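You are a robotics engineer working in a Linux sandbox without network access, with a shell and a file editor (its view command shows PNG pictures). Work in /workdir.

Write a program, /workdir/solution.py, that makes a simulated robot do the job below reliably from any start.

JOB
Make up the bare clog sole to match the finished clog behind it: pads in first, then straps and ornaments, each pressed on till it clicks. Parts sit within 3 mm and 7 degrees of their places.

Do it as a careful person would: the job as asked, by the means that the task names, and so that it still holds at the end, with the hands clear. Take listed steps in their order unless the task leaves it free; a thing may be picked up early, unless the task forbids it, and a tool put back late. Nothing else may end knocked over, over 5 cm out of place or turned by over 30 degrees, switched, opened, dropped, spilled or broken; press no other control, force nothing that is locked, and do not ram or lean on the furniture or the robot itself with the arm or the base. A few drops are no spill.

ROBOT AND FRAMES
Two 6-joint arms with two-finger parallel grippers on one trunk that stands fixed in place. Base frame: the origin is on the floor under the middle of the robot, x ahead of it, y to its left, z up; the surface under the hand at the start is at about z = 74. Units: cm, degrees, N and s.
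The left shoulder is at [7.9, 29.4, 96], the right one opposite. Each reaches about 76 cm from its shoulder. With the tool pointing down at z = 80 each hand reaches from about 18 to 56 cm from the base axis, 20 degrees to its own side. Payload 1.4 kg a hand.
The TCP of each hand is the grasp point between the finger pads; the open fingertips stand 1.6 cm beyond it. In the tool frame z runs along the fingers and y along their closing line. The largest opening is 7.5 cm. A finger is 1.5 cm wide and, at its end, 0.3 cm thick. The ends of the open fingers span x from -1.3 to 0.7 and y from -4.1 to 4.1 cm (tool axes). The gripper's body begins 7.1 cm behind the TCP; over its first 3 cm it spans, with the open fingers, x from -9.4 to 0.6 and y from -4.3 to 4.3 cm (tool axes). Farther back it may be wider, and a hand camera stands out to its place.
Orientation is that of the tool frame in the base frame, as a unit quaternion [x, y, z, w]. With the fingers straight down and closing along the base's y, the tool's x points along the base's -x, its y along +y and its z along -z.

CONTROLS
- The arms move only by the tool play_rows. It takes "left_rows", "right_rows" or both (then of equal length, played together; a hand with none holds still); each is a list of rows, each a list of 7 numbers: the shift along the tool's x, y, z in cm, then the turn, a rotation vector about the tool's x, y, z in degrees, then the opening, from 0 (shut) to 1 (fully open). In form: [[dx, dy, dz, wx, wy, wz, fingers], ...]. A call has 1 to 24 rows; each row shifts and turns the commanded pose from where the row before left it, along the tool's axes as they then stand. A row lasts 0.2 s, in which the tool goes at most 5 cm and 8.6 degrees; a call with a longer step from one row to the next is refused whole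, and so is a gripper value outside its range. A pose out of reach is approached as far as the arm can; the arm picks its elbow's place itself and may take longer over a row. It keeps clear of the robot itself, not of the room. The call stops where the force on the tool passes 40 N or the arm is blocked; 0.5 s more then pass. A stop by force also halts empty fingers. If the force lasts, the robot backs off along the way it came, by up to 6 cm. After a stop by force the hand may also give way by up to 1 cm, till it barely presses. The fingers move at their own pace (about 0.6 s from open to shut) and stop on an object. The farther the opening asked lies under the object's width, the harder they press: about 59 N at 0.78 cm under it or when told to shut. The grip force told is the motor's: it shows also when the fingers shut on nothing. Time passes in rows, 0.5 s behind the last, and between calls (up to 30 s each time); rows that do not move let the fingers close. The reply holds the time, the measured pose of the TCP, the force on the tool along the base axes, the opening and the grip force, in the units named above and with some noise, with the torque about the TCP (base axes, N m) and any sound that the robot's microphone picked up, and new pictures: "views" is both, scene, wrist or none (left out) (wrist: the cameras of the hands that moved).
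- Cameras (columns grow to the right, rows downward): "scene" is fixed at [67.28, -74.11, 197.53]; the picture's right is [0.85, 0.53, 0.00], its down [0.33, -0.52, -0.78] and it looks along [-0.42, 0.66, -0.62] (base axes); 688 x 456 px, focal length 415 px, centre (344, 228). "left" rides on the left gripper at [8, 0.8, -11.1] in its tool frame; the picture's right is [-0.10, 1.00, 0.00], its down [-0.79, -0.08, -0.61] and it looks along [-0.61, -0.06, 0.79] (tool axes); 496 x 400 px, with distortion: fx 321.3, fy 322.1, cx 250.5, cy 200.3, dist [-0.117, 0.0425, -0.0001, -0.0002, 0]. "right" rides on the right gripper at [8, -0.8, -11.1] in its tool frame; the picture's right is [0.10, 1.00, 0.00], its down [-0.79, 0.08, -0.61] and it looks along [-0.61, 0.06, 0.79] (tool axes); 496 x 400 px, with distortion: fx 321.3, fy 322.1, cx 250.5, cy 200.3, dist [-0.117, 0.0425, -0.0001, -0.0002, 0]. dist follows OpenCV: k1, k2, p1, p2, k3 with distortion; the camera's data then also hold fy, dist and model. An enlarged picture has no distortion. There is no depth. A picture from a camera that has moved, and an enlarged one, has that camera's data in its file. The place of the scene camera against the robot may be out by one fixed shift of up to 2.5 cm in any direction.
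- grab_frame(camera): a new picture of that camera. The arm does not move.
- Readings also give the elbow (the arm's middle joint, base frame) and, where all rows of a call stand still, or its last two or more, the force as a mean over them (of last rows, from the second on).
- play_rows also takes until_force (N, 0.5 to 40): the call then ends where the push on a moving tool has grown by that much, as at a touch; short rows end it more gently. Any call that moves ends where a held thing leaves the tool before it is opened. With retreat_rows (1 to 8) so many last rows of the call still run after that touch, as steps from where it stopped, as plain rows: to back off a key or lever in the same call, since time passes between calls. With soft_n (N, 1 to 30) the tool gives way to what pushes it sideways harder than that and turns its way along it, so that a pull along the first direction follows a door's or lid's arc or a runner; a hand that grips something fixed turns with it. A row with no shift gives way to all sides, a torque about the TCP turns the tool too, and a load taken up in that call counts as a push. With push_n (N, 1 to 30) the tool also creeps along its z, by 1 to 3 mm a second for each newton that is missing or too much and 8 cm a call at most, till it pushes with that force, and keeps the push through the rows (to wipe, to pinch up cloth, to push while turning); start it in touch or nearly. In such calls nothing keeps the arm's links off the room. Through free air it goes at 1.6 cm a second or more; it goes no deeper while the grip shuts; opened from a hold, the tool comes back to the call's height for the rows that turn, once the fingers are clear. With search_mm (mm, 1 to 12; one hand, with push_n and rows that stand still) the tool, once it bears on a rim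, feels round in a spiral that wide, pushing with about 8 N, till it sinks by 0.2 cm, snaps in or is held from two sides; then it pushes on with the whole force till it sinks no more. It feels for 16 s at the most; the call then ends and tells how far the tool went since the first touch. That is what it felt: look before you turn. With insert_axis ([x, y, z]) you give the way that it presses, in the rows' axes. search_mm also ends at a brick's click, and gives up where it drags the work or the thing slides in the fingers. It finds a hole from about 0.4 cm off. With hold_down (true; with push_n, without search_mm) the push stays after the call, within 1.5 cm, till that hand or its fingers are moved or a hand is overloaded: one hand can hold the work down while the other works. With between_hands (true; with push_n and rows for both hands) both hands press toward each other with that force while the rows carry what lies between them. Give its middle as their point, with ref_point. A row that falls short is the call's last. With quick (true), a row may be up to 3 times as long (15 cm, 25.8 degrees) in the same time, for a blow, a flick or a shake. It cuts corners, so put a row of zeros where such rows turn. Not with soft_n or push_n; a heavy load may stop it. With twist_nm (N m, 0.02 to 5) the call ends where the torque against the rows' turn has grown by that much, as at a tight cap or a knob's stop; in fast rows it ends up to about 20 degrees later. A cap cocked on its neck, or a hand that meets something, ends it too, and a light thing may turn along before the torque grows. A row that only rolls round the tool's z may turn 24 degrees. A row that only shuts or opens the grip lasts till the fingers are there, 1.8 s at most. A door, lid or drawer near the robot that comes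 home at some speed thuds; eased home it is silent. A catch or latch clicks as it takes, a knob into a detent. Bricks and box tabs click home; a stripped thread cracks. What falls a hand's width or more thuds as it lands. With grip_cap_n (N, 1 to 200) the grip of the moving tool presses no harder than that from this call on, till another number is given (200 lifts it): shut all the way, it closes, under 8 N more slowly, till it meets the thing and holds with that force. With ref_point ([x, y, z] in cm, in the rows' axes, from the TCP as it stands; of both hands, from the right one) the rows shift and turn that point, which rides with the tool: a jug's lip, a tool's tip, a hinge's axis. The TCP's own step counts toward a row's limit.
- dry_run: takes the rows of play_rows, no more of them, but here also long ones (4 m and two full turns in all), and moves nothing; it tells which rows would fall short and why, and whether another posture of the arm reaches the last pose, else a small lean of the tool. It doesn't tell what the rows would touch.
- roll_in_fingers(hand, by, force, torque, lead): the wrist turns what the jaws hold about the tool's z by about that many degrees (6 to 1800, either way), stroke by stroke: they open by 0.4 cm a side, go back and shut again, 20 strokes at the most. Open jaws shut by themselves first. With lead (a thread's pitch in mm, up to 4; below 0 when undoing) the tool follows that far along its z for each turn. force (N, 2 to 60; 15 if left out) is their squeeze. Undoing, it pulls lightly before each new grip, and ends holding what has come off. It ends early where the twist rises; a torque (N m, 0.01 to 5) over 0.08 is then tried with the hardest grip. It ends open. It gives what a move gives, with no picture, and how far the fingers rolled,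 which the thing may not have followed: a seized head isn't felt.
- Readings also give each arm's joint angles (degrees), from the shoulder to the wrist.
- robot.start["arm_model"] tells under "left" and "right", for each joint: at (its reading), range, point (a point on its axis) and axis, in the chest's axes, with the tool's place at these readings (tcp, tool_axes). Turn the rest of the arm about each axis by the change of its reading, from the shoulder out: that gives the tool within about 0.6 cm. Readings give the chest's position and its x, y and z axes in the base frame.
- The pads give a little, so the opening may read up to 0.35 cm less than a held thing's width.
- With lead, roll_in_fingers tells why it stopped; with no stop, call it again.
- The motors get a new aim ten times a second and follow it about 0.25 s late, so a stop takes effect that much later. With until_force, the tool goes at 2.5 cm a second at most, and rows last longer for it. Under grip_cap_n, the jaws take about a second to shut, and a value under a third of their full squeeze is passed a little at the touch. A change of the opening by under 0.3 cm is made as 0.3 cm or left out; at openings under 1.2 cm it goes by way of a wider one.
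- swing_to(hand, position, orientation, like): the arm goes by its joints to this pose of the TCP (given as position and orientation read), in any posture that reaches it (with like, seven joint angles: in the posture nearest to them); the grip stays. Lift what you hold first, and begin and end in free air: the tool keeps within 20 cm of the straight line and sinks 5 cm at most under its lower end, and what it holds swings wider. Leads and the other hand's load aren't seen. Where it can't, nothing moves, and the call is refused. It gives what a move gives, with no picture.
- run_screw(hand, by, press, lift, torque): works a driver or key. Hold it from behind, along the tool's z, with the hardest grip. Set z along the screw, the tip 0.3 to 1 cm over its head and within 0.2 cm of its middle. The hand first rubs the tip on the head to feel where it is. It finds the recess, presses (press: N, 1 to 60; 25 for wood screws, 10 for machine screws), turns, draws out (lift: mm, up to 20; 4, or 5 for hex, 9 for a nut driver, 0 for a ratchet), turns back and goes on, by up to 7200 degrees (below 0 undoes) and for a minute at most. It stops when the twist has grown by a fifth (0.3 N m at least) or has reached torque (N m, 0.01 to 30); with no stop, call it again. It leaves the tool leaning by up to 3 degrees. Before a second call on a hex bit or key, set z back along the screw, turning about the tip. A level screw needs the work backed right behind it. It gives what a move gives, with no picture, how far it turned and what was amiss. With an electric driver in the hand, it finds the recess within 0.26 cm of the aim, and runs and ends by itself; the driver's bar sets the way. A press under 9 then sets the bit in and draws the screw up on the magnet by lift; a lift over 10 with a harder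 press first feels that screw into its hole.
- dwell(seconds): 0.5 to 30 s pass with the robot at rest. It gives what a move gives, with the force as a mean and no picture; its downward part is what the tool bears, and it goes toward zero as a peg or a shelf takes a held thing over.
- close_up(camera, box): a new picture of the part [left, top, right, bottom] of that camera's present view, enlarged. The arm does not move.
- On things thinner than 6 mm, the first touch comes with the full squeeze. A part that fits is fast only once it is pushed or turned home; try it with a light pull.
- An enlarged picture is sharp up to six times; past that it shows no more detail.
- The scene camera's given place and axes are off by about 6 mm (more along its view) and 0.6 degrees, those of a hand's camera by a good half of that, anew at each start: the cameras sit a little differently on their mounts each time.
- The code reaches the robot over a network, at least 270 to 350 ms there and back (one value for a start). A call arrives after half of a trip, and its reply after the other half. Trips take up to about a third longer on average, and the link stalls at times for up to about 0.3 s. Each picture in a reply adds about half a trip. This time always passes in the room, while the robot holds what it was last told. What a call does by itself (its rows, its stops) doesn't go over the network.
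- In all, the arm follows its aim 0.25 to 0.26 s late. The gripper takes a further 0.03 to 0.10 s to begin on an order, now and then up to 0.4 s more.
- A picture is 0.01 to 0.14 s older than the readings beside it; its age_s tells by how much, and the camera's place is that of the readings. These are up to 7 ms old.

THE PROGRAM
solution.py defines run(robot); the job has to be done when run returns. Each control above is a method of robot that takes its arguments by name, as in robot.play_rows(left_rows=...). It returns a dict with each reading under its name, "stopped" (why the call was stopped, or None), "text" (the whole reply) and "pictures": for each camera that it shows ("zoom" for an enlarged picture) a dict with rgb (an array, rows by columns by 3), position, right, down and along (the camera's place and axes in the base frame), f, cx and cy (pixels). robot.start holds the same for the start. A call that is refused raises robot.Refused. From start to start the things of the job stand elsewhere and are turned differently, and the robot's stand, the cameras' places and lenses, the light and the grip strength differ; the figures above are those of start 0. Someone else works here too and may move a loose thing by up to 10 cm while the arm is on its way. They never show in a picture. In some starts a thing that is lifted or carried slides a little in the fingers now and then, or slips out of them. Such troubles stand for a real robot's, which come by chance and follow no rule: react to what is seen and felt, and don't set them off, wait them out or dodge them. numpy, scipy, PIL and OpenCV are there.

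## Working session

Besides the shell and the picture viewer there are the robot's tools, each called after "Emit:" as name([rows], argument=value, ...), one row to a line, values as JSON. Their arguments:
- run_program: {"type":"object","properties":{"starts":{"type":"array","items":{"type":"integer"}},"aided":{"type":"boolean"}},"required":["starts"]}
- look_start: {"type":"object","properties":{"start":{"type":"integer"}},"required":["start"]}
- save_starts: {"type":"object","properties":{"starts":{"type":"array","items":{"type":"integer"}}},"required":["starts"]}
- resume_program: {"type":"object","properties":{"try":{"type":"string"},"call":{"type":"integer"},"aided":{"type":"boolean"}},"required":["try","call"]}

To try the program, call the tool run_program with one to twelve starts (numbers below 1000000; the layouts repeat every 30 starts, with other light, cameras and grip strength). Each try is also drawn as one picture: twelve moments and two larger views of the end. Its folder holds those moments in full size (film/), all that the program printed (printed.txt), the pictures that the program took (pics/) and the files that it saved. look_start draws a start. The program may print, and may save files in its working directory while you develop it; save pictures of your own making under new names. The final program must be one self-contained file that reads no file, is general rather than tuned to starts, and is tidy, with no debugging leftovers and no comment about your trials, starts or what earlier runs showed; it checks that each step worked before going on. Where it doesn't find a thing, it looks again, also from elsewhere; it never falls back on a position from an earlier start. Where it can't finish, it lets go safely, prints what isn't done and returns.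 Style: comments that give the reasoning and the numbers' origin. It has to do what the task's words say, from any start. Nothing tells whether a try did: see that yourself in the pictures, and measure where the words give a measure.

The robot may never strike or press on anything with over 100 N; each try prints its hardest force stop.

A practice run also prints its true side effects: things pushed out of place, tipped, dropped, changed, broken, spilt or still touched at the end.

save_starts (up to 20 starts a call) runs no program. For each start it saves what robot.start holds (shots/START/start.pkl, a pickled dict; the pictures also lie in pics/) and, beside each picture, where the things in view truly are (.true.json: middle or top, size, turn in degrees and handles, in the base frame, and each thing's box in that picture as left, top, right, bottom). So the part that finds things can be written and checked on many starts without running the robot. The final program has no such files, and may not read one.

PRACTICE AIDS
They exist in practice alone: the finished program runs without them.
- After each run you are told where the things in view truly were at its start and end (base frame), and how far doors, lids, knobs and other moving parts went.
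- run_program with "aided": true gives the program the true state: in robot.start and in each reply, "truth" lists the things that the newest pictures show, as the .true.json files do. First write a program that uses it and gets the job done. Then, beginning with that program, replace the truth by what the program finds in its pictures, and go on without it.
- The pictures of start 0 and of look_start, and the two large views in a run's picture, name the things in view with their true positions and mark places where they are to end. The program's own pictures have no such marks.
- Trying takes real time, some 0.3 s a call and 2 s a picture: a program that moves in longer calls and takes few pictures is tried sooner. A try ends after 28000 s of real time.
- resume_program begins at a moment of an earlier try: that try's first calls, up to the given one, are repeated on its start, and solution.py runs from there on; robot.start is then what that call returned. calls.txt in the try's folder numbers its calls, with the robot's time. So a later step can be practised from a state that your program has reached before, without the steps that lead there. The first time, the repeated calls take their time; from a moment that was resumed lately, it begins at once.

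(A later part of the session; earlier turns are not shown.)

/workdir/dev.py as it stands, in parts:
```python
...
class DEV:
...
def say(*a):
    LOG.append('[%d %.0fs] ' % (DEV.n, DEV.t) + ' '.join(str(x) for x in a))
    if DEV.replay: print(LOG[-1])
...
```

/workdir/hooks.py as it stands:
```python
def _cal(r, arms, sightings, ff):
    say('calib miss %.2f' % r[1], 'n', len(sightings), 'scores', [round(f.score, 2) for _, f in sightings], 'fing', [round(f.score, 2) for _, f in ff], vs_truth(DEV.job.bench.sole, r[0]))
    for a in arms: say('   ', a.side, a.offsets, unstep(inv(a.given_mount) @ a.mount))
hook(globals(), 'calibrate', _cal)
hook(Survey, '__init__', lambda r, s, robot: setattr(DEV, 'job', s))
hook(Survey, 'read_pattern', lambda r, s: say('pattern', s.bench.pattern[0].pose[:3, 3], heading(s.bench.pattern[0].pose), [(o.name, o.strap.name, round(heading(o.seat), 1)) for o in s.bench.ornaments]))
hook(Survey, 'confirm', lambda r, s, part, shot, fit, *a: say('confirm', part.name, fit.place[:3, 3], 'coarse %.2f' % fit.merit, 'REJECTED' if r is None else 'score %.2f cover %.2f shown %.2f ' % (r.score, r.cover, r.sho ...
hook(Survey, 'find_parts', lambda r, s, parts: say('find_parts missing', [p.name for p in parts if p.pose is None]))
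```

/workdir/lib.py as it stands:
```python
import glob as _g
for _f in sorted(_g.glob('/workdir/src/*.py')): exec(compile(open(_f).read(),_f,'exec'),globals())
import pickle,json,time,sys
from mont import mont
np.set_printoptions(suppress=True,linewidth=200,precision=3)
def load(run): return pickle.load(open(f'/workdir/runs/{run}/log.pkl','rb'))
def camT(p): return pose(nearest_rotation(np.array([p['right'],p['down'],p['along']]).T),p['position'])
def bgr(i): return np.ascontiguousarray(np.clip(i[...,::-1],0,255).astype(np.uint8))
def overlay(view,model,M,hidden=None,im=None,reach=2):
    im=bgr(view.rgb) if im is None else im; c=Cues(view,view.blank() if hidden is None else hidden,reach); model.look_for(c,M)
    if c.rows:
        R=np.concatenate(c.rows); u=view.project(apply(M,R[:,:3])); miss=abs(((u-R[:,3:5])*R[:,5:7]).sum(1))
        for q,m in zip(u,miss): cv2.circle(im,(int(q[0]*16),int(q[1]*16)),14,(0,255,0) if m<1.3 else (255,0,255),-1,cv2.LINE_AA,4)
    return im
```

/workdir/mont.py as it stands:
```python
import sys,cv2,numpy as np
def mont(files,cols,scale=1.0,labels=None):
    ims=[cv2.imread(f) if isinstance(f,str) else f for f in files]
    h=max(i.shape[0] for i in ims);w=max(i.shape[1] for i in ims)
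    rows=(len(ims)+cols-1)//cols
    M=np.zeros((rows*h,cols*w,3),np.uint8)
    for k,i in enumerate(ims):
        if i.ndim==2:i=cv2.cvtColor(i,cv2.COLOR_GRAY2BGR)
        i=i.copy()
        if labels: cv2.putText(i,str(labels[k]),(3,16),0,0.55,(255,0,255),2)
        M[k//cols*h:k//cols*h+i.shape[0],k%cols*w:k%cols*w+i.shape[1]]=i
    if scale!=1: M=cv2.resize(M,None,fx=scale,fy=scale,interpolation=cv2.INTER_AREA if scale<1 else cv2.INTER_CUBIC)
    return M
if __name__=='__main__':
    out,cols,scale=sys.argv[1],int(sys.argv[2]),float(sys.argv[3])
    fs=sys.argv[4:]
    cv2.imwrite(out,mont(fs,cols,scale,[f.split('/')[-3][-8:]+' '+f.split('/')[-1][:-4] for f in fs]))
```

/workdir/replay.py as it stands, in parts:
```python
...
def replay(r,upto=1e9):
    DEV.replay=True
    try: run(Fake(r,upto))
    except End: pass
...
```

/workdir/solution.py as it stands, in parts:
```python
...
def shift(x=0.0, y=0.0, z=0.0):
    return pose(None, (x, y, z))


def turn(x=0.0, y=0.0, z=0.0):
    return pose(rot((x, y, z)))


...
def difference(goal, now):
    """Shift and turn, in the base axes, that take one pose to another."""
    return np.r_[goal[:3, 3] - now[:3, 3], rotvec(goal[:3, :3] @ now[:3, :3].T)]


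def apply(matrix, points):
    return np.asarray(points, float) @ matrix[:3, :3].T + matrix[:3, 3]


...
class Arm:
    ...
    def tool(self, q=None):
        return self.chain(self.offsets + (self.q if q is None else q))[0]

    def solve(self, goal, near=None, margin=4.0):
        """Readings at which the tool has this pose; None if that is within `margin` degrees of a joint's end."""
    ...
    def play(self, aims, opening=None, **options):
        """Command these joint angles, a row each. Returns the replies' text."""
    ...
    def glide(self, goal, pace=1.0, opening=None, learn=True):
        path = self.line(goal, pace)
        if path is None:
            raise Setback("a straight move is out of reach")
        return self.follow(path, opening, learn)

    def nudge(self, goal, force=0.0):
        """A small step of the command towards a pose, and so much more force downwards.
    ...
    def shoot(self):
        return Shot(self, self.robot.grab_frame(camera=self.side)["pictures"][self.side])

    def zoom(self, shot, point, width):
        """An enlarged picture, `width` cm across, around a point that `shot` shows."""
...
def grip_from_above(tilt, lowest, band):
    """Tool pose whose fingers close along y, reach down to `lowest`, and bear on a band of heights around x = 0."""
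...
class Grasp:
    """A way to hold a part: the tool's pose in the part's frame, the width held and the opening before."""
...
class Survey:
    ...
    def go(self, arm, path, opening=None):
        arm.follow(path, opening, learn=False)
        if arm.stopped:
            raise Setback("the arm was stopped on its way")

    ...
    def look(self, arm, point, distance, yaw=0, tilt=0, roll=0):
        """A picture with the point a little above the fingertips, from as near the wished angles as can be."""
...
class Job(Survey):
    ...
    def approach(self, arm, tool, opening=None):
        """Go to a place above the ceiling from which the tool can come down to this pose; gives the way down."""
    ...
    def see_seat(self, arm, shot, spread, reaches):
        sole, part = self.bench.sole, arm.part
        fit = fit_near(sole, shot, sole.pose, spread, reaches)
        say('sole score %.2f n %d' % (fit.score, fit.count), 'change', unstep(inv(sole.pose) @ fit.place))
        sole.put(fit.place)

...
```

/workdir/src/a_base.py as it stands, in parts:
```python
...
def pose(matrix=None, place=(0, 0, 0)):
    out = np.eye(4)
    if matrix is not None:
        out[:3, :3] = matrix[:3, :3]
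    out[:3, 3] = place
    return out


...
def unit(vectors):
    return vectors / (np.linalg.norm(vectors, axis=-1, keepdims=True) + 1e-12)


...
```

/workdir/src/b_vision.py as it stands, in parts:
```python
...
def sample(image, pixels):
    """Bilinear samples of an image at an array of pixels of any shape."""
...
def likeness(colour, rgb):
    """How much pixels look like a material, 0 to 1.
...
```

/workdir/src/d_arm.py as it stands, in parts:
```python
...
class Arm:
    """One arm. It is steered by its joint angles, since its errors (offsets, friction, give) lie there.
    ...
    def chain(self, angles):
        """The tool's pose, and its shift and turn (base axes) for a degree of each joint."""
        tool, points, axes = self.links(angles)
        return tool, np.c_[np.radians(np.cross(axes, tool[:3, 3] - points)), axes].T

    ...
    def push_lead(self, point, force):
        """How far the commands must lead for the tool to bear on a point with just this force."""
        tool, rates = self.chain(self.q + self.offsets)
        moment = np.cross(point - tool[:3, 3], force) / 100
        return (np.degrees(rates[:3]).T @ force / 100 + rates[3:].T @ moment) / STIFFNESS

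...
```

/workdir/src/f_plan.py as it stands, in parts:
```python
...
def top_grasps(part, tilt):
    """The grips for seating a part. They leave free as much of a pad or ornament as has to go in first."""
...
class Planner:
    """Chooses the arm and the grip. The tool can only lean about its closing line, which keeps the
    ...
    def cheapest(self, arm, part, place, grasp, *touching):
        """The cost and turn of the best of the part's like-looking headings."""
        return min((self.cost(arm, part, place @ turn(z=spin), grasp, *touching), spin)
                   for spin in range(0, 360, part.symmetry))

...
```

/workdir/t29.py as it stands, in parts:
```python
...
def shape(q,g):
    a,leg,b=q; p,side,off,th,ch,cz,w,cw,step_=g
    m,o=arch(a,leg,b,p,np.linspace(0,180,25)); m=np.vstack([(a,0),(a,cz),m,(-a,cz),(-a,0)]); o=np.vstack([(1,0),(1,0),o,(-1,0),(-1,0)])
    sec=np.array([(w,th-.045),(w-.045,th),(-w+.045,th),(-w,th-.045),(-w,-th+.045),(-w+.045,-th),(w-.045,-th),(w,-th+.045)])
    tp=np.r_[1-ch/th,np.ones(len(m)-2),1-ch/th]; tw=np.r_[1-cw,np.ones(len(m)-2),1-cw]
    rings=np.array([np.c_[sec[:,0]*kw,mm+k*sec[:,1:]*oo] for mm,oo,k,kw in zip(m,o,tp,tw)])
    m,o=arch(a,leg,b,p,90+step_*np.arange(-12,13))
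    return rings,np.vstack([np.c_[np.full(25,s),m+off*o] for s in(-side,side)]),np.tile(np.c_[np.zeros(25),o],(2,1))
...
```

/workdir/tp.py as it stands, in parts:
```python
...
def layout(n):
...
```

```bash
cd /workdir && grep -E "move |FEEL|SEATED|NO SNAP|SNAP|SETBACK|TEXT|at grip|gripped|vs plan|pattern|calib" runs/018_start1/log.txt | cut -c1-170; grep -E "push" runs/018_start1/log.txt | head -28 | cut -c1-140
```

```text
[38 65s] calib miss 0.19 n 14 scores [1.0, 0.99, 0.98, 0.99, 0.97, 0.98, 1.0, 0.97, 0.92, 0.98, 0.97, 0.95, 1.0, 0.99] fing [0.89, 0.93] vs truth [0.4  0.28 0.  ] yaw 84.
[42 75s] pattern [68.31 16.31 81.45] -92.3598679103082 [('brass ornament', 'blue strap', np.float64(0.0)), ('brass ornament', 'yellow strap', np.float64(0.0)), ('flower o
[60 96s] move long pad left True tilt 1
[74 114s] at grip 7 [ 0.07  0.04 -0.04  0.12 -0.13  0.  ]
[75 116s] gripped long pad gap 3.84 of 4.0 moved [ 0.03  0.06 -0.05  0.15 -0.05  0.  ]
[78 117s]   held vs plan [-0.03  0.01  0.11 -0.35  0.22 -0.03]
[94 136s] FEEL long pad 6
[121 169s]    TEXT stopped in row 2 (left hand): the arm was blocked (hand on something outside); the commanded pose is now the measured one
[122 171s] NO SNAP long pad
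[122 171s] move round pad left True tilt 1
[138 192s] at grip 8 [ 0.08  0.09  0.01  0.2  -0.03  0.08]
[139 194s] gripped round pad gap 4.83 of 5.0 moved [0.07 0.07 0.04 0.09 0.06 0.1 ]
[142 195s]   held vs plan [-0.01  0.1  -0.11  1.25  0.29  0.66]
[153 209s] FEEL round pad 3
[180 243s]    TEXT stopped in row 2 (left hand): the arm was blocked (hand on something outside); the commanded pose is now the measured one
[181 245s] NO SNAP round pad
[181 245s] move yellow strap left True tilt 16
[203 270s] at grip 13 [ 0.1   0.15  0.07  0.14 -0.39  0.04]
[204 272s] gripped yellow strap gap 1.94 of 2.0 moved [ 0.04  0.12  0.34  0.09 -0.42  0.03]
[207 273s]   held vs plan [-0.11  0.04 -0.09  0.07  1.7  -0.16]
[229 296s] FEEL yellow strap 10
[239 309s]    TEXT heard: snap
[239 309s]   push 18 [ 0.01  0.37 -0.22  1.09  0.07  0.05] [-0.8  1.2 20. ] 1.94 SNAP
[242 314s] SEATED yellow strap
[242 314s] move red strap left True tilt 0
[253 327s] at grip 3 [ 0.03 -0.   -0.01 -0.19 -0.02 -0.06]
[254 329s] gripped red strap gap 1.94 of 2.0 moved [ 0.03  0.   -0.01 -0.19 -0.01 -0.06]
[257 331s]   held vs plan [ 0.1   0.02  0.05 -0.6  -1.22  0.33]
[269 346s] FEEL red strap 4
[281 360s]    TEXT heard: snap
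[281 360s]   push 12 [-0.   -0.06 -0.14 -0.25 -0.14 -0.2 ] [-2.4  0.9 13.4] 1.94 SNAP
[284 365s] SEATED red strap
[284 365s] move blue strap left True tilt 1
[292 374s] at grip 0 [ 0.07 -0.1  -0.07 -0.34  0.02 -0.25]
[293 376s] gripped blue strap gap 1.94 of 2.0 moved [ 0.01 -0.11 -0.11 -0.36  0.13 -0.25]
[296 377s]   held vs plan [ 0.14  0.04  0.17  0.96 -1.36 -0.36]
[313 397s] FEEL blue strap 7
[325 412s]    TEXT heard: snap
[325 412s]   push 18 [ 0.02 -0.02 -0.25  0.14  0.05  0.07] [-1.5  0.  19.7] 1.94 SNAP
[328 416s] SEATED blue strap
[328 416s] move brass ornament left True tilt 1
[350 442s] at grip 13 [ 0.01 -0.02 -0.08 -0.18 -0.06 -0.02]
[351 444s] gripped brass ornament gap 1.63 of 1.68 moved [ 0.02 -0.01 -0.08 -0.18 -0.06 -0.  ]
[354 445s]   held vs plan [ 0.01 -0.01  0.09 -1.18  0.16  0.43]
[386 479s] FEEL brass ornament 18
[387 480s]    TEXT heard: snap
[401 499s] NO SNAP brass ornament
[401 499s] move brass ornament left True tilt 0
[418 519s] at grip 10 [ 0.09 -0.08  0.05 -0.15 -0.15 -0.01]
[419 521s] gripped brass ornament gap 1.6 of 1.68 moved [ 0.09 -0.08  0.05 -0.16 -0.14 -0.  ]
[422 523s]   held vs plan [-0.09  0.03 -0.2  -0.17  3.03 -0.26]
[441 546s] FEEL brass ornament 9
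[446 552s]    TEXT heard: snap
[446 552s]   push 9 [ 0.02  0.02  0.07  0.23  0.02 -0.22] [ 1.4  0.4 13.1] 1.6 SNAP
[449 557s] SEATED brass ornament
[449 557s] move flower ornament left True tilt 0
[461 573s] at grip 4 [ 0.09  0.1  -0.07  0.27 -0.09  0.24]
[462 575s] gripped flower ornament gap 2.62 of 2.996 moved [ 0.15  0.05 -0.1   0.13 -0.02  0.3 ]
[465 576s]   held vs plan [-0.03  0.07  0.05 -0.69  0.02 -0.24]
[481 596s] FEEL flower ornament 6
[486 602s]    TEXT heard: snap
[486 602s]   push 9 [ 0.09 -0.1  -0.02 -0.16 -0.12  0.27] [-2.1  0.7  9.8] 2.62 SNAP
[489 607s] SEATED flower ornament
[110 155s]   push 3 [ 0.06 -0.09 -0.07 -0.03 -0.12  0.19] [ 1.  -0.2  5.6] 0.0 
[111 156s]   push 6 [ 0.04 -0.09 -0.13 -0.04 -0.04  0.2 ] [ 1.  -1.7  8.9] 0.0 
[112 158s]   push 9 [-0.   -0.1  -0.16 -0.11  0.04  0.21] [-1.7 -0.1 11.9] 0.0 
[113 159s]   push 12 [-0.01 -0.1  -0.21 -0.09  0.11  0.21] [-1.2 -0.7 14.7] 0.0 
[114 160s]   push 15 [-0.03 -0.1  -0.23 -0.08  0.15  0.21] [ 0.9 -1.3 18.6] 0.0 
[115 161s]   push 18 [-0.03 -0.1  -0.28 -0.09  0.21  0.21] [-1.1 -0.1 20.2] 0.0 
[116 163s]   push 21 [-0.06 -0.1  -0.32 -0.09  0.28  0.21] [ 0.2 -0.6 23.3] 0.0 
[117 164s]   push 24 [-0.25 -0.05 -0.46 -0.01  0.62  0.21] [ 0.1 -0.9 26.3] 0.0 
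[118 165s]   push 27 [-0.38 -0.04 -0.74  0.05  1.07  0.21] [-1.1 -0.4 27.4] 0.0 
[119 166s]   push 30 [-0.48 -0.01 -0.9   0.15  1.44  0.21] [-0.4 -0.1 29.7] 0.0 
[120 168s]   push 33 [-0.55 -0.01 -0.97  0.13  1.52  0.21] [-1.2 -0.8 32.2] 0.0 
[121 169s]   push 36 [-0.25  0.23 -0.1   0.98  0.67  0.18] [0.9 0.4 1.6] 0.0 
[170 230s]   push 3 [ 0.05  0.04 -0.1  -0.07 -0.16  0.08] [ 5.2 -2.1  7.8] 0.0 
[171 231s]   push 6 [ 0.08  0.03 -0.1  -0.06 -0.14  0.08] [-0.5  1.1  8.9] 0.0 
[172 232s]   push 9 [ 0.02 -0.01 -0.13 -0.04 -0.08  0.01] [ 1.2 -1.3 11.3] 0.0 
[173 234s]   push 12 [-0.03 -0.01 -0.17  0.04 -0.03 -0.04] [ 2.1 -1.  15.1] 0.0 
[174 235s]   push 15 [-0.   -0.02 -0.22  0.08  0.04 -0.04] [-3.7  1.6 16.8] 0.0 
[175 236s]   push 18 [-0.05 -0.01 -0.26  0.11  0.12 -0.05] [-0.2  0.4 19.9] 0.0 
[176 238s]   push 21 [-0.05  0.   -0.34  0.14  0.07 -0.05] [ 2.4  0.  23. ] 0.0 
[177 239s]   push 24 [-0.02 -0.01 -0.34  0.2   0.19 -0.05] [-0.4  0.4 26.1] 0.0 
[178 240s]   push 27 [-0.2   0.07 -0.51  0.42  0.52 -0.08] [-1.1  0.2 28.3] 0.0 
[179 241s]   push 30 [-0.39  0.1  -0.93  0.62  0.96 -0.14] [-0.9  2.4 30.1] 0.0 
[180 243s]   push 33 [-0.68  0.15 -0.08  0.57  1.47 -0.17] [ 1.2 -0.4  1.5] 0.0 
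[234 303s]   push 3 [ 0.03  0.17  0.09  0.4   0.04 -0.04] [0.5 1.  5.1] 1.94 
[235 304s]   push 6 [ 0.03  0.21  0.03  0.49  0.04 -0.04] [-1.1  1.   8.7] 1.94 
[236 305s]   push 9 [ 0.02  0.23  0.    0.54  0.04 -0.06] [-0.8  1.4 11.8] 1.94 
[237 307s]   push 12 [ 0.02  0.29 -0.05  0.72  0.04 -0.06] [-1.6  0.5 13.8] 1.94 
[238 308s]   push 15 [ 0.02  0.31 -0.09  0.92  0.04 -0.06] [-0.6  0.5 18.6] 1.94 
```

View /workdir/runs/018_start1/film.png

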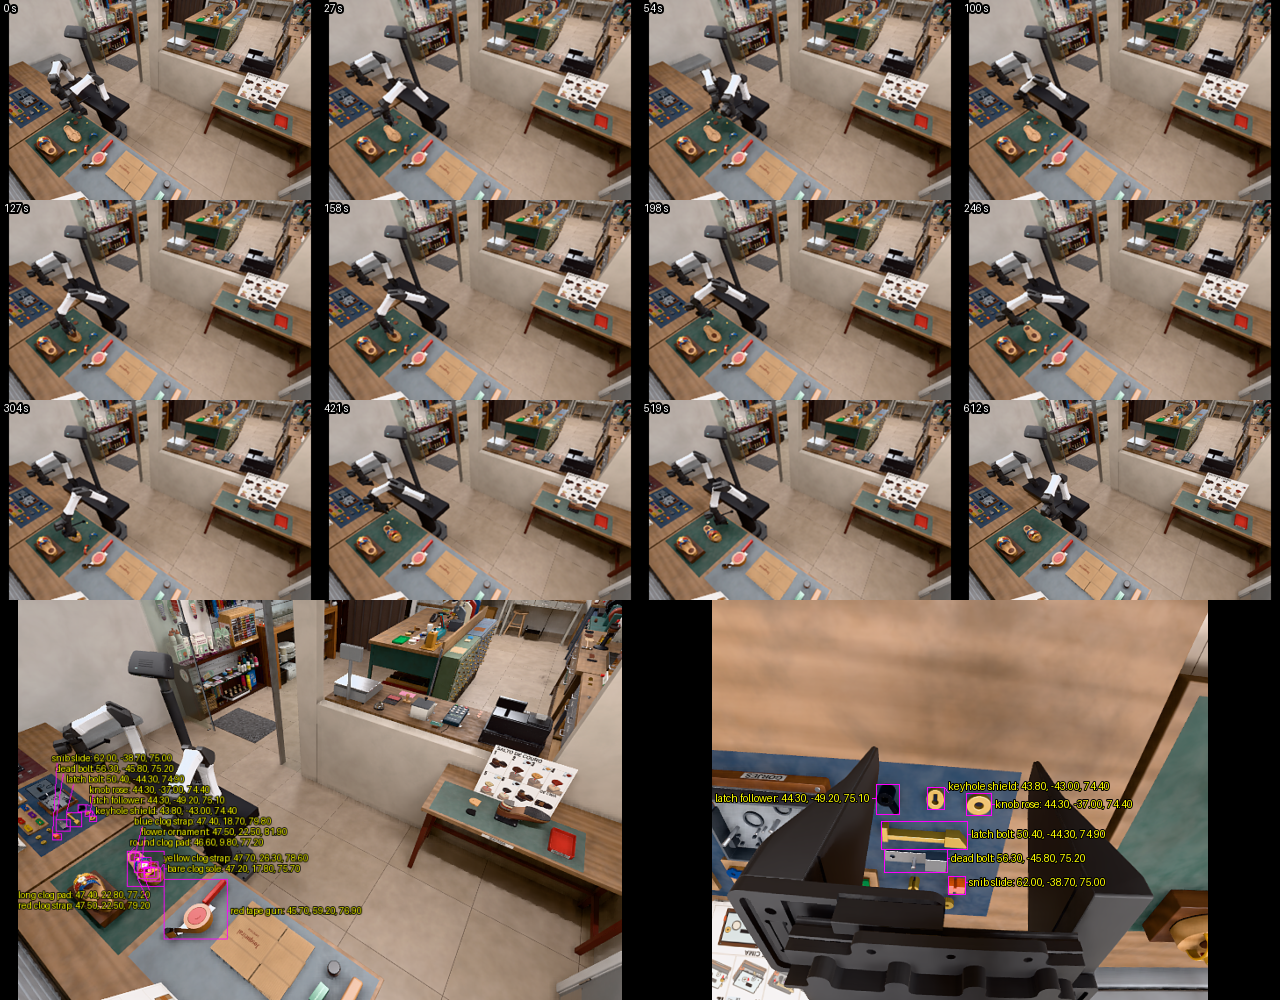

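```bash
cd /workdir && tail -3 runs/018_start1/calls.txt; sed -n 178,184p runs/018_start1/calls.txt | cut -c1-100; cat >> dev.py <<'E'
class Hybrid:
    """recorded replies up to call n, then the live robot"""
    def __init__(s, robot, run, n):
        s.R = pickle.load(open('/workdir/runs/%s/replies.pkl' % run, 'rb'))[:n + 1]; s.i = 0; s.robot = robot; s.start = s.dec(s.R[0][2]); s.Refused = robot.Refused
    def dec(s, r): return {**r, 'pictures': {k: {**p, 'rgb': cv2.imdecode(p['rgb'], 1)} for k, p in r['pictures'].items()}}
    def __getattr__(s, name):
        def call(**kw):
            s.i += 1
            if s.i < len(s.R):
                assert s.R[s.i][0] == name, ('DIVERGED', s.i, name)
                if s.i == len(s.R) - 1 and getattr(DEV, 'cut', None): DEV.cut_now = True
                return s.dec(s.R[s.i][2])
            return getattr(s.robot, name)(**kw)
        return call
def resume(run_, n):
    global run
    inner = run
    def run(robot): inner(Hybrid(robot, run_, n))
def snap(name, shot): cv2.imwrite(name + '.png', np.clip(shot.view.rgb[..., ::-1], 0, 255).astype(np.uint8))
E
cat > x4.py <<'E'
resume('018_start1', 491)
_job_run = _run
def _run(robot):
    _job_run(robot)
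    job = DEV.job; b = job.bench; arm = job.left; pad = b.pads[1]
    clog = b.pattern[0].pose
    for nm, P in (('own', b.sole.pose), ('model', clog)):
        for k, (tilt, dist) in enumerate(((0, 22), (40, 22))):
            p = apply(P @ pad.seat, (0, 0, 0.7))
            shot = job.look(arm, p, dist, 0, tilt)
            if shot: snap('%s%d' % (nm, k), arm.zoom(shot, p, 9))
    # pull test
    g = Grasp(grip_from_above(0, 0.62, (0, 0.8)), 4.2)
    place = b.sole.pose @ pad.seat
    spin = min((0, 180), key=lambda s: abs((arm.solve(place @ turn(z=s) @ g.tool) if arm.solve(place @ turn(z=s) @ g.tool) is not None else np.full(6, 999))[5]))
    goal = place @ turn(z=spin) @ g.tool
    way = job.approach(arm, shift(z=2) @ goal, g.opening); job.go(arm, way)
    job.see_seat(arm, arm.shoot(), (0.3, 0.15, 0.4, 1), (8, 6, 4, 3, 2))
    goal = b.sole.pose @ pad.seat @ turn(z=spin) @ g.tool
    arm.glide(shift(z=0.4) @ goal)
    for _ in range(15):
        arm.nudge(shift(z=-0.3) @ goal); say('down', difference(arm.tool(), goal), arm.force)
        if arm.force[2] > 3: break
    arm.play([arm.aim] * 5, 0); say('gap', arm.gap)
    for h in (0.5, 1, 1.5, 2.5):
        arm.glide(shift(z=h) @ goal, 0.3); snap('pull%s' % h, arm.shoot()); say('pull', h, difference(arm.tool(), goal), arm.force, arm.gap, [(k, v[0]['centre'], v[0]['tilt']) for k, v in DEV.truth.items() if k in ('round clog pad', 'bare clog sole')])
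E
cat src/*.py dev.py hooks.py x4.py > solution.py
```

```text
489 607.2 s play_rows
490 608.3 s play_rows
491 612.2 s play_rows
178 240.2 s play_rows
179 241.4 s play_rows
180 243.0 s play_rows
181 244.6 s play_rows
182 246.2 s play_rows
183 249.2 s play_rows
184 249.6 s grab_frame
```

Emit:
resume_program(try="018_start1", call=491, aided=true)

```text
start 1: the program ran to its end; ended at 665 s after 31 calls; force stops 0; side effects: clog pad heel is still touched; picture: runs/019_start1/film.png
truly, at the start (base frame, cm): bare clog sole middle [47.3, 17.7, 75.7], turned 84.0 degrees; round clog pad middle [37.1, 7.6, 74.4], turned -87.0 degrees; long clog pad middle [30.4, 4.1, 74.4], turned -77.0 degrees; yellow clog strap middle [58.3, 35.0, 76.2], turned -113.0 degrees; brass ornament middle [30.7, 18.0, 74.4], turned -82.0 degrees; red clog strap middle [49.7, 43.5, 76.8], turned -51.0 degrees; flower ornament middle [41.3, 1.1, 74.4], turned 4.0 degrees; blue clog strap middle [37.7, 37.7, 77.4], turned -121.0 degrees; brass ornament middle [36.1, 0.5, 74.4], turned -118.0 degrees; finished clog middle [67.8, 15.5, 82.8], turned -90.0 degrees; red tape gun middle [45.7, 59.2, 76.9], turned 5.0 degrees; pattern riser middle [67.8, 15.5, 76.0], turned -90.0 degrees
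truly, at the end (base frame, cm): bare clog sole middle [47.2, 17.8, 75.7], turned 85.0 degrees; round clog pad middle [46.5, 10.0, 79.5], turned -93.0 degrees; long clog pad middle [47.4, 22.8, 77.2], turned -94.0 degrees; yellow clog strap middle [47.7, 26.3, 78.6], turned -96.0 degrees; red clog strap middle [47.5, 22.5, 79.2], turned -95.0 degrees; flower ornament middle [47.5, 22.5, 81.9], turned 88.0 degrees; blue clog strap middle [47.4, 18.7, 79.8], turned -95.0 degrees; finished clog middle [67.8, 15.5, 82.8], turned -90.0 degrees; pattern riser middle [67.8, 15.5, 76.0], turned -90.0 degrees; keyhole shield middle [43.8, -43.0, 74.4], turned -90.0 degrees; latch follower middle [44.3, -49.2, 75.1], turned -90.0 degrees; knob rose middle [44.3, -37.0, 74.4], turned -90.0 degrees; latch bolt middle [50.4, -44.3, 74.9], turned -90.0 degrees; dead bolt middle [56.3, -45.8, 75.2], turned -90.0 degrees; snib slide middle [62.0, -38.7, 75.0], turned -90.0 degrees
cpu 11
```

```bash
cd /workdir && tail -22 runs/019_start1/log.txt | cut -c1-220; python3 mont.py a.png 3 0.9 runs/019_start1/own*.png runs/019_start1/model*.png runs/019_start1/pull1.png runs/019_start1/pull2.5.png; ls v/a.png
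```

```text
[480 594s] held flower ornament score 0.85 n 81 change [ 0.   -0.01 -0.02 -0.21  0.1  -0.09] gap 2.62
[480 594s] sole score 0.94 n 174 change [-0.04 -0.01 -0.01 -0.01  0.02  0.04]
[480 594s]   feel 5 [ 0.01 -0.14 -0.09 -0.24  0.38 -0.08] [-3.1  1.1  1.6]
[481 596s]   feel 6 [ 0.09 -0.07 -0.33  0.01  0.07  0.17] [0.8 1.4 1.1]
[481 596s] FEEL flower ornament 6
[484 600s]   push 3 [ 0.05 -0.08  0.15 -0.06  0.02  0.29] [1.5 0.6 5.5] 2.62 
[485 601s]   push 6 [ 0.09 -0.08  0.1  -0.06 -0.09  0.29] [-1.5  1.   8.6] 2.62 
[486 602s]    TEXT heard: snap
[486 602s]   push 9 [ 0.09 -0.1  -0.02 -0.16 -0.12  0.27] [-2.1  0.7  9.8] 2.62 SNAP
[489 607s] SEATED flower ornament
[506 646s] sole score 0.96 n 64 change [-0.15 -0.08  0.12 -0.    0.21 -0.09]
[508 650s] down [-0.09  0.02  0.26  0.03  0.   -0.29] [-1.2  1.5  1.3]
[509 650s] down [-0.14  0.05  0.03  0.16  0.23 -0.29] [-5.4  2.7  1.2]
[510 652s] down [-0.12  0.01  0.02  0.06  0.21 -0.29] [-1.9  1.1  1.1]
[511 653s] down [-0.11  0.    0.01  0.05  0.19 -0.29] [-4.1  1.9  1.3]
[512 654s] down [-0.09 -0.01 -0.    0.07  0.22 -0.21] [-4.4  2.7  2.3]
[513 655s] down [-0.08 -0.03  0.03  0.11  0.19 -0.13] [ 1.8 -0.4  3.9]
[514 657s] gap 4.03
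[516 658s] pull 0.5 [-0.13  0.05  0.18  0.21  0.46  0.06] [-1.7  0.2 -1.1] 4.03 [('round clog pad', [46.6, 9.8, 77.3], 0), ('bare clog sole', [47.2, 17.8, 75.7], 0)]
[518 660s] pull 1 [ 0.    0.03  0.76  0.12  0.01 -0.14] [ 0.2 -0.2 -1. ] 4.03 [('round clog pad', [46.7, 9.8, 77.9], 0), ('bare clog sole', [47.2, 17.8, 75.7], 0)]
[520 662s] pull 1.5 [-0.29  0.17  1.23  0.19  0.62  0.22] [-1.   1.2 -0.8] 4.03 [('round clog pad', [46.4, 9.9, 78.4], 0), ('bare clog sole', [47.2, 17.8, 75.7], 0)]
[522 665s] pull 2.5 [-0.16  0.22  2.36  0.29  0.15 -0.16] [ 3.3 -1.5 -2.4] 4.03 [('round clog pad', [46.5, 10.0, 79.5], 0), ('bare clog sole', [47.2, 17.8, 75.7], 0)]
v/a.png
```

View /workdir/v/a.png

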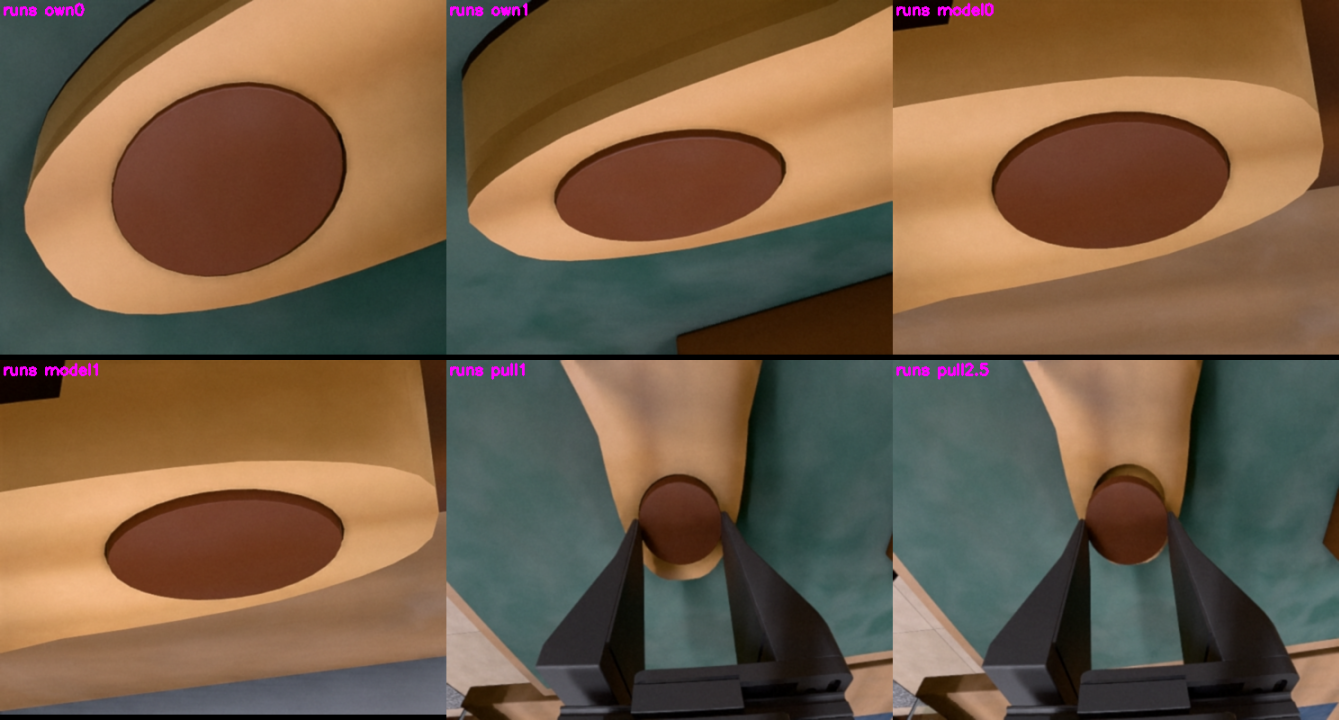

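```bash
cd /workdir && ls a.png && mv a.png v/a.png; cat mont.py | tail -5
```

```text
a.png
    return M
if __name__=='__main__':
    out,cols,scale=sys.argv[1],int(sys.argv[2]),float(sys.argv[3])
    fs=sys.argv[4:]
    cv2.imwrite(out,mont(fs,cols,scale,[f.split('/')[-3][-8:]+' '+f.split('/')[-1][:-4] for f in fs]))
```

View /workdir/v/a.png

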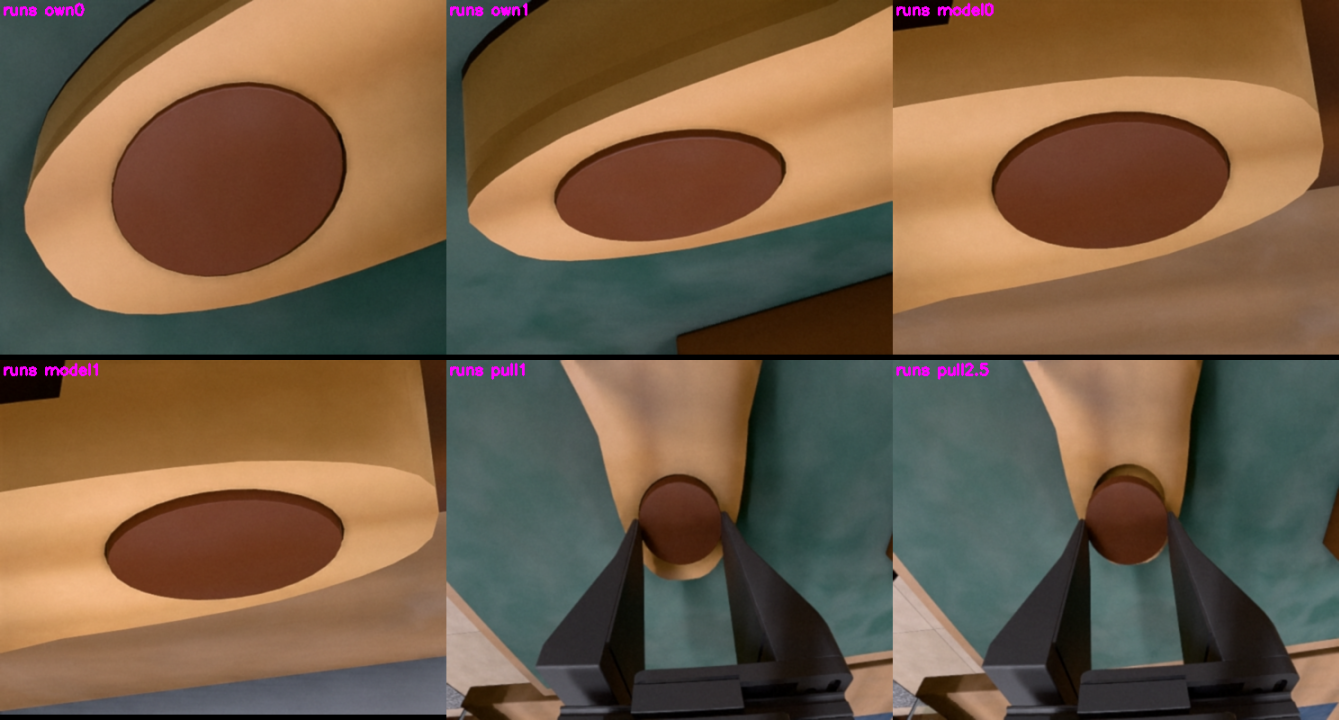

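```bash
cd /workdir && cat > t30.py <<'E'
from replay import *
from scipy.optimize import least_squares
for nm in ('own1','model0','model1'):
    im=cv2.imread(f'runs/019_start1/{nm}.png')[...,::-1].astype(np.float32)
    m=(likeness('pad',im)>.5)|((im.sum(2)<150)&(likeness('mat',im)<.3))
    n,l,st,c=cv2.connectedComponentsWithStats(m.astype(np.uint8)); k=l[int(im.shape[0]*.5),248]; mk=(l==k).astype(np.uint8)
    (cx,cy),(a,b),ang=cv2.fitEllipse(max(cv2.findContours(mk,0,1)[0],key=len))
    d=np.array([np.cos(np.radians(ang)),np.sin(np.radians(ang))]); d*=-np.sign(d[1]); t=np.arange(-a/2-8,a/2+8,.25)
    prof=np.mean([sample(im,(np.array([cx,cy])+t[:,None]*d+s*d[::-1]*(1,-1))[None])[0] for s in range(-8,9)],0)
    g=np.abs(np.gradient(prof[:,0])); 
    e0=t[:80][g[:80].argmax()]; e2=t[-80:][g[-80:].argmax()]; w=(t>e2-22)&(t<e2-4); e1=t[w][g[w].argmax()]
    s=b/5.0; cos=(e1-e0)/s/4.2; print(nm,'major',round(b,1),'top',e1-e0,'band',e2-e1,'cos %.2f'%cos,'h %.3f'%((e2-e1)/s/np.sqrt(1-cos**2)))
E
python3 t30.py; grep -E "feel|push|held" runs/018_start1/log.txt | awk -F'[][ ]' '$2>=360 && $2<=392' | cut -c1-130
```

```text
own1 major 258.9 top 109.5 band 9.25 cos 0.50 h 0.207
model0 major 265.3 top 138.75 band 11.75 cos 0.62 h 0.283
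model1 major 267.1 top 108.0 band 12.25 cos 0.48 h 0.262
[362 454s] held brass ornament score 0.44 n 26 change [ 0.    0.    0.01 -0.02 -0.08  0.01] gap 1.63
[362 454s]   feel 0 [-0.01  0.04  0.82 -0.47 -0.29 -0.25] [-0.4 -0.1  1.9]
[363 457s]   feel 1 [-0.07  0.14  0.47  0.01 -0.11 -0.28] [-4.4  2.2  0.2]
[364 458s]   feel 2 [-0.12  0.22  0.14  0.42  0.05 -0.3 ] [-0.9  1.1  1.1]
[365 459s]   feel 3 [-0.1   0.09  0.17  0.42  0.16 -0.3 ] [1.2 0.  1.4]
[366 460s]   feel 4 [-0.11  0.09  0.14  0.45  0.19 -0.3 ] [-1.3  0.7  0.6]
[369 461s] held brass ornament score 0.39 n 23 change [-0.    0.   -0.   -0.01  0.02  0.01] gap 1.63
[369 461s]   feel 5 [-0.1   0.14  0.15  0.49  0.16 -0.27] [ 3.5 -1.4  3.7]
[370 464s]   feel 6 [-0.   -0.11  0.1  -0.06 -0.05 -0.27] [-1.3  0.5  1.5]
[371 465s]   feel 7 [ 0.01 -0.08  0.09 -0.02 -0.04 -0.24] [1.5 0.4 1. ]
[372 466s]   feel 8 [-0.01 -0.06 -0.12 -0.08 -0.06 -0.11] [ 5.3 -0.7  1.3]
[373 467s]   feel 9 [-0.02 -0.04 -0.25 -0.14 -0.08 -0.11] [-0.9  0.4  2.7]
[376 468s] held brass ornament score 0.44 n 26 change [-0.    0.    0.01 -0.03 -0.05  0.01] gap 1.63
[376 468s]   feel 10 [-0.01 -0.02 -0.25 -0.21 -0.19 -0.07] [ 6.2 -1.4  4.5]
[377 470s]   feel 11 [-0.01 -0.02 -0.25 -0.21 -0.19 -0.07] [0.8 0.4 2. ]
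[378 471s]   feel 12 [-0.   -0.   -0.24 -0.23  0.01  0.03] [-3.7  1.2  2. ]
[379 472s]   feel 13 [-0.01  0.01 -0.23 -0.16  0.03  0.04] [-4.8  1.9  1.2]
[380 473s]   feel 14 [-0.   -0.01 -0.24 -0.15  0.03  0.04] [-4.8  1.4  2.8]
[383 474s] held brass ornament score 0.46 n 27 change [-0.    0.    0.01 -0.03 -0.06  0.01] gap 1.63
[383 474s]   feel 15 [-0.01 -0.02 -0.23 -0.18 -0.03  0.07] [-4.6  1.6  3.1]
[384 477s]   feel 16 [-0.   -0.04 -0.23 -0.2  -0.04  0.07] [-3.9  1.3  2.9]
[385 478s]   feel 17 [-0.   -0.05 -0.22  0.22  0.12  0.14] [ 2.  -0.1  2.6]
[386 479s]   feel 18 [-0.02 -0.02 -0.25  0.29  0.14  0.14] [1.6 0.1 3.4]
[388 481s]   push 3 [-0.    0.    0.13  0.07  0.06  0.11] [ 1.8 -0.2  6.7] 1.63 
[389 483s]   push 6 [-0.    0.    0.09 -0.09  0.    0.11] [ 3.3 -1.2 10. ] 1.63 
[390 484s]   push 9 [ 0.01 -0.02  0.09 -0.09  0.    0.11] [-3.3  1.2 11.3] 1.63 
[391 485s]   push 12 [-0.01  0.02  0.06 -0.03  0.03  0.11] [ 1.3 -0.6 14.8] 1.63 
[392 486s]   push 15 [-0.01  0.03  0.01  0.04  0.05  0.11] [-1.6  1.  17.7] 1.63 
```

```bash
cd /workdir
cat > t31.py <<'E'
from replay import *
import io,contextlib
out=[]
old=Arm.play
def play(s,aims,opening=None,**k):
    aims=list(aims); q=s.q; r=old(s,aims,opening,**k)
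    d=difference(s.chain(aims[-1])[0],s.chain(q)[0])
    if np.linalg.norm(d[:3])>8 and len(aims)==2 and s.opening==0: out.append('%d lead %s pos %.1f rot %.1f %s'%(DEV.n,(aims[-1]-q).round(1),np.linalg.norm(d[:3]),np.linalg.norm(d[3:]),s.stopped))
    return r
Arm.play=play
with contextlib.redirect_stdout(io.StringIO()): replay('018_start1',185)
print('\n'.join(out))
E
python3 t31.py; grep -B4 -A1 blocked runs/014_start3/log.txt | grep -v "stops so" | cut -c1-150
```

```text
117 lead [-0.1  7.7  4.  -2.2 -5.6 -0.3] pos 8.3 rot 11.1 False
118 lead [-0.1  8.5  4.2 -2.4 -6.3 -0.3] pos 9.0 rot 12.1 False
119 lead [-0.1  9.   4.7 -2.7 -7.  -0.3] pos 9.6 rot 13.0 False
120 lead [-0.1  9.5  5.3 -3.1 -7.7 -0.3] pos 10.4 rot 14.0 False
121 lead [-0.1 10.4  5.5 -3.2 -8.4 -0.3] pos 11.2 rot 15.2 stopped in row 2 (left hand): the arm was blocked (hand on something outside); the commanded pose is now the measured one
178 lead [ 0.1  8.   4.9 -6.7  2.9 -0.2] pos 8.7 rot 6.9 False
179 lead [ 0.   8.9  4.9 -7.3  3.1 -0.2] pos 9.4 rot 7.2 False
180 lead [-0.   9.5  5.1 -7.8  3.3 -0.2] pos 9.9 rot 7.5 stopped in row 2 (left hand): the arm was blocked (hand on something outside); the commanded pose is now the measured one
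[173 229s]   push 18 [ 0.02 -0.13  0.51 -0.23 -0.01 -0.04] [-2.2  1.  20.1] 1.93
[174 230s]   push 22 [ 0.17  0.07  0.31  0.18 -0.31 -0.01] [-1.8  0.2 25. ] 1.93
[175 232s]   push 26 [ 0.3   0.26 -0.1   0.68 -0.66 -0.  ] [-0.9  0.4 26. ] 1.93
[176 233s]    TEXT stopped in row 2 (left hand): the arm was blocked; the commanded pose is now the measured one
[176 233s]   push 30 [-0.06 -0.31  0.71 -0.52  0.09 -0.  ] [ 2.5 -0.7  3. ] 1.93
```

```bash
cd /workdir && cat > tp4.py <<'E'
from tp import *
for n in (3,7,13,18,19,21,24):
    arms,b=layout(n); P=Planner(arms,b)
    for p in b.straps:
        seat=b.sole.pose@p.seat; out=[]
        for a in arms:
            for t in P.TILTS:
                g=top_grasps(p,t)[0]; c,spin=P.cheapest(a,p,seat,g,b.sole)
                if c<np.inf:
                    a.q=a.solve(seat@turn(z=spin)@g.tool); r=unit((seat[:3,3]-a.points[0])*(1,1,0)); s=''
                    for k in (0,.25):
                        l=a.push_lead(seat[:3,3],20*(k*r-(0,0,1))); d=difference(a.tool(a.q+l),a.tool()); s+=' %.0f/%.0f/%.0f'%(np.linalg.norm(d[:3]),np.linalg.norm(d[3:]),abs(l).max())
                    out.append('%s%d%s'%(a.side[0],t,s))
        print(n,p.colour,seat[:2,3].round(),' | '.join(out[:3]))
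E
python3 tp4.py
```

```text
3 yellow [51.  9.] l8 8/10/7 6/1/9 | l16 9/13/7 6/3/6 | l23 10/17/7 7/7/6
3 red [51. 13.] l0 7/6/7 7/5/12 | l8 7/9/7 6/1/9 | l16 8/13/7 6/3/6
3 blue [50. 17.] l0 6/5/6 7/6/13 | l8 7/9/6 5/2/9 | l16 8/13/6 5/2/6
7 yellow [55. -1.] l30 14/23/10 10/13/7 | l36 15/26/13 11/16/7 | l41 16/28/15 13/19/7
7 red [56.  2.] l23 12/19/8 9/9/7 | l30 14/23/10 10/13/7 | l36 15/26/13 11/16/7
7 blue [57.  6.] l23 12/19/8 9/8/7 | l30 13/23/10 10/12/7 | l36 15/26/13 11/15/7
13 yellow [59. -1.] l36 15/25/11 12/16/8 | l41 17/27/13 13/18/8 | r36 15/24/11 11/15/8
13 red [59.  3.] l30 14/22/9 10/12/8 | l36 15/25/12 11/15/8 | l41 16/27/14 12/18/8
13 blue [59.  7.] l30 13/22/9 10/12/7 | l36 15/25/12 11/15/7 | l41 16/27/14 12/17/7
18 yellow [54. -6.] r16 10/15/7 7/5/7 | r23 11/18/7 8/8/7 | r30 13/22/10 9/12/7
18 red [53. -2.] l36 13/21/8 10/11/7 | l41 13/22/8 10/13/7 | r23 11/18/8 8/8/7
18 blue [52.  1.] l23 10/16/7 7/6/7 | l30 11/18/7 8/8/7 | l36 12/20/8 9/10/7
19 yellow [55. -0.] l30 13/21/8 10/11/7 | l36 14/23/10 10/14/7 | l41 15/25/12 11/16/7
19 red [54.  3.] l23 11/18/8 8/7/7 | l30 12/21/8 9/10/7 | l36 14/23/10 10/13/7
19 blue [54.  7.] l16 9/14/7 7/3/7 | l23 11/17/7 7/7/7 | l30 12/21/9 8/10/7
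21 yellow [57. 10.] l23 12/19/8 8/9/7 | l30 13/22/10 9/12/7 | l36 15/25/13 11/16/7
21 red [58. 13.] l23 11/19/8 8/8/7 | l30 13/22/10 9/12/7 | l36 15/25/13 10/15/7
21 blue [59. 17.] l23 11/19/7 8/8/7 | l30 13/22/10 9/12/7 | l36 14/25/13 10/15/7
24 yellow [55. -3.] l30 14/22/9 10/12/7 | l36 15/24/11 11/15/7 | l41 16/26/13 12/17/7
24 red [55.  1.] l30 13/22/9 10/12/7 | l36 14/24/11 11/14/7 | l41 15/26/13 12/17/7
24 blue [55.  5.] l23 11/18/8 8/8/7 | l30 13/22/9 9/11/7 | l36 14/24/12 10/14/7
```

```bash
cd /workdir && grep -E "pattern|confirm flower|held flower|held brass" runs/018_start1/log.txt | cut -c1-260 | awk 'NR<=4 || /\[35|\[42|\[46/' ; grep -h TEXT runs/017_start16/log.txt runs/01[0-6]*/log.txt | grep -v "stops so far" | sed 's/^\[[^]]*\]//' | cut -c1-230 | sort | uniq -c | sort -rn | head -8; python3 replay.py 018_start1 42 354 362 422 465 480 >/dev/null
```

```text
[42 75s] pattern [68.31 16.31 81.45] -92.3598679103082 [('brass ornament', 'blue strap', np.float64(0.0)), ('brass ornament', 'yellow strap', np.float64(0.0)), ('flower ornament', 'red strap', np.float64(-27.1))]
[48 79s] confirm flower ornament [42.03  1.3  74.12] coarse 0.85 score 1.00 cover 0.72 shown 1.00 vs truth [0.75 0.3  0.31] yaw 34.4/4.0 tilt 0
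[354 445s] held brass ornament score 0.53 n 31 change [ 0.02 -0.03  0.   -0.61  0.48  0.44] gap 1.63
[362 454s] held brass ornament score 0.44 n 26 change [ 0.    0.    0.01 -0.02 -0.08  0.01] gap 1.63
[422 523s] held brass ornament score 0.46 n 27 change [ 0.02 -0.03 -0.15 -0.35  2.72 -0.27] gap 1.6
[465 576s] held flower ornament score 0.62 n 59 change [-0.01  0.03 -0.02 -0.7   0.01 -0.24] gap 2.62
      1     TEXT stopped in row 2 (left hand): the arm was blocked; the commanded pose is now the measured one
      1     TEXT left hand out of reach, approached as far as the arm can: row 9 (row 9: the arm would meet the robot's body; short by 0.6 cm and 1.0 degrees)
      1     TEXT left hand out of reach, approached as far as the arm can: row 5 (row 5: the arm would meet the robot's body; short by 0.4 cm and 6.0 degrees)
      1     TEXT heard: snap
```

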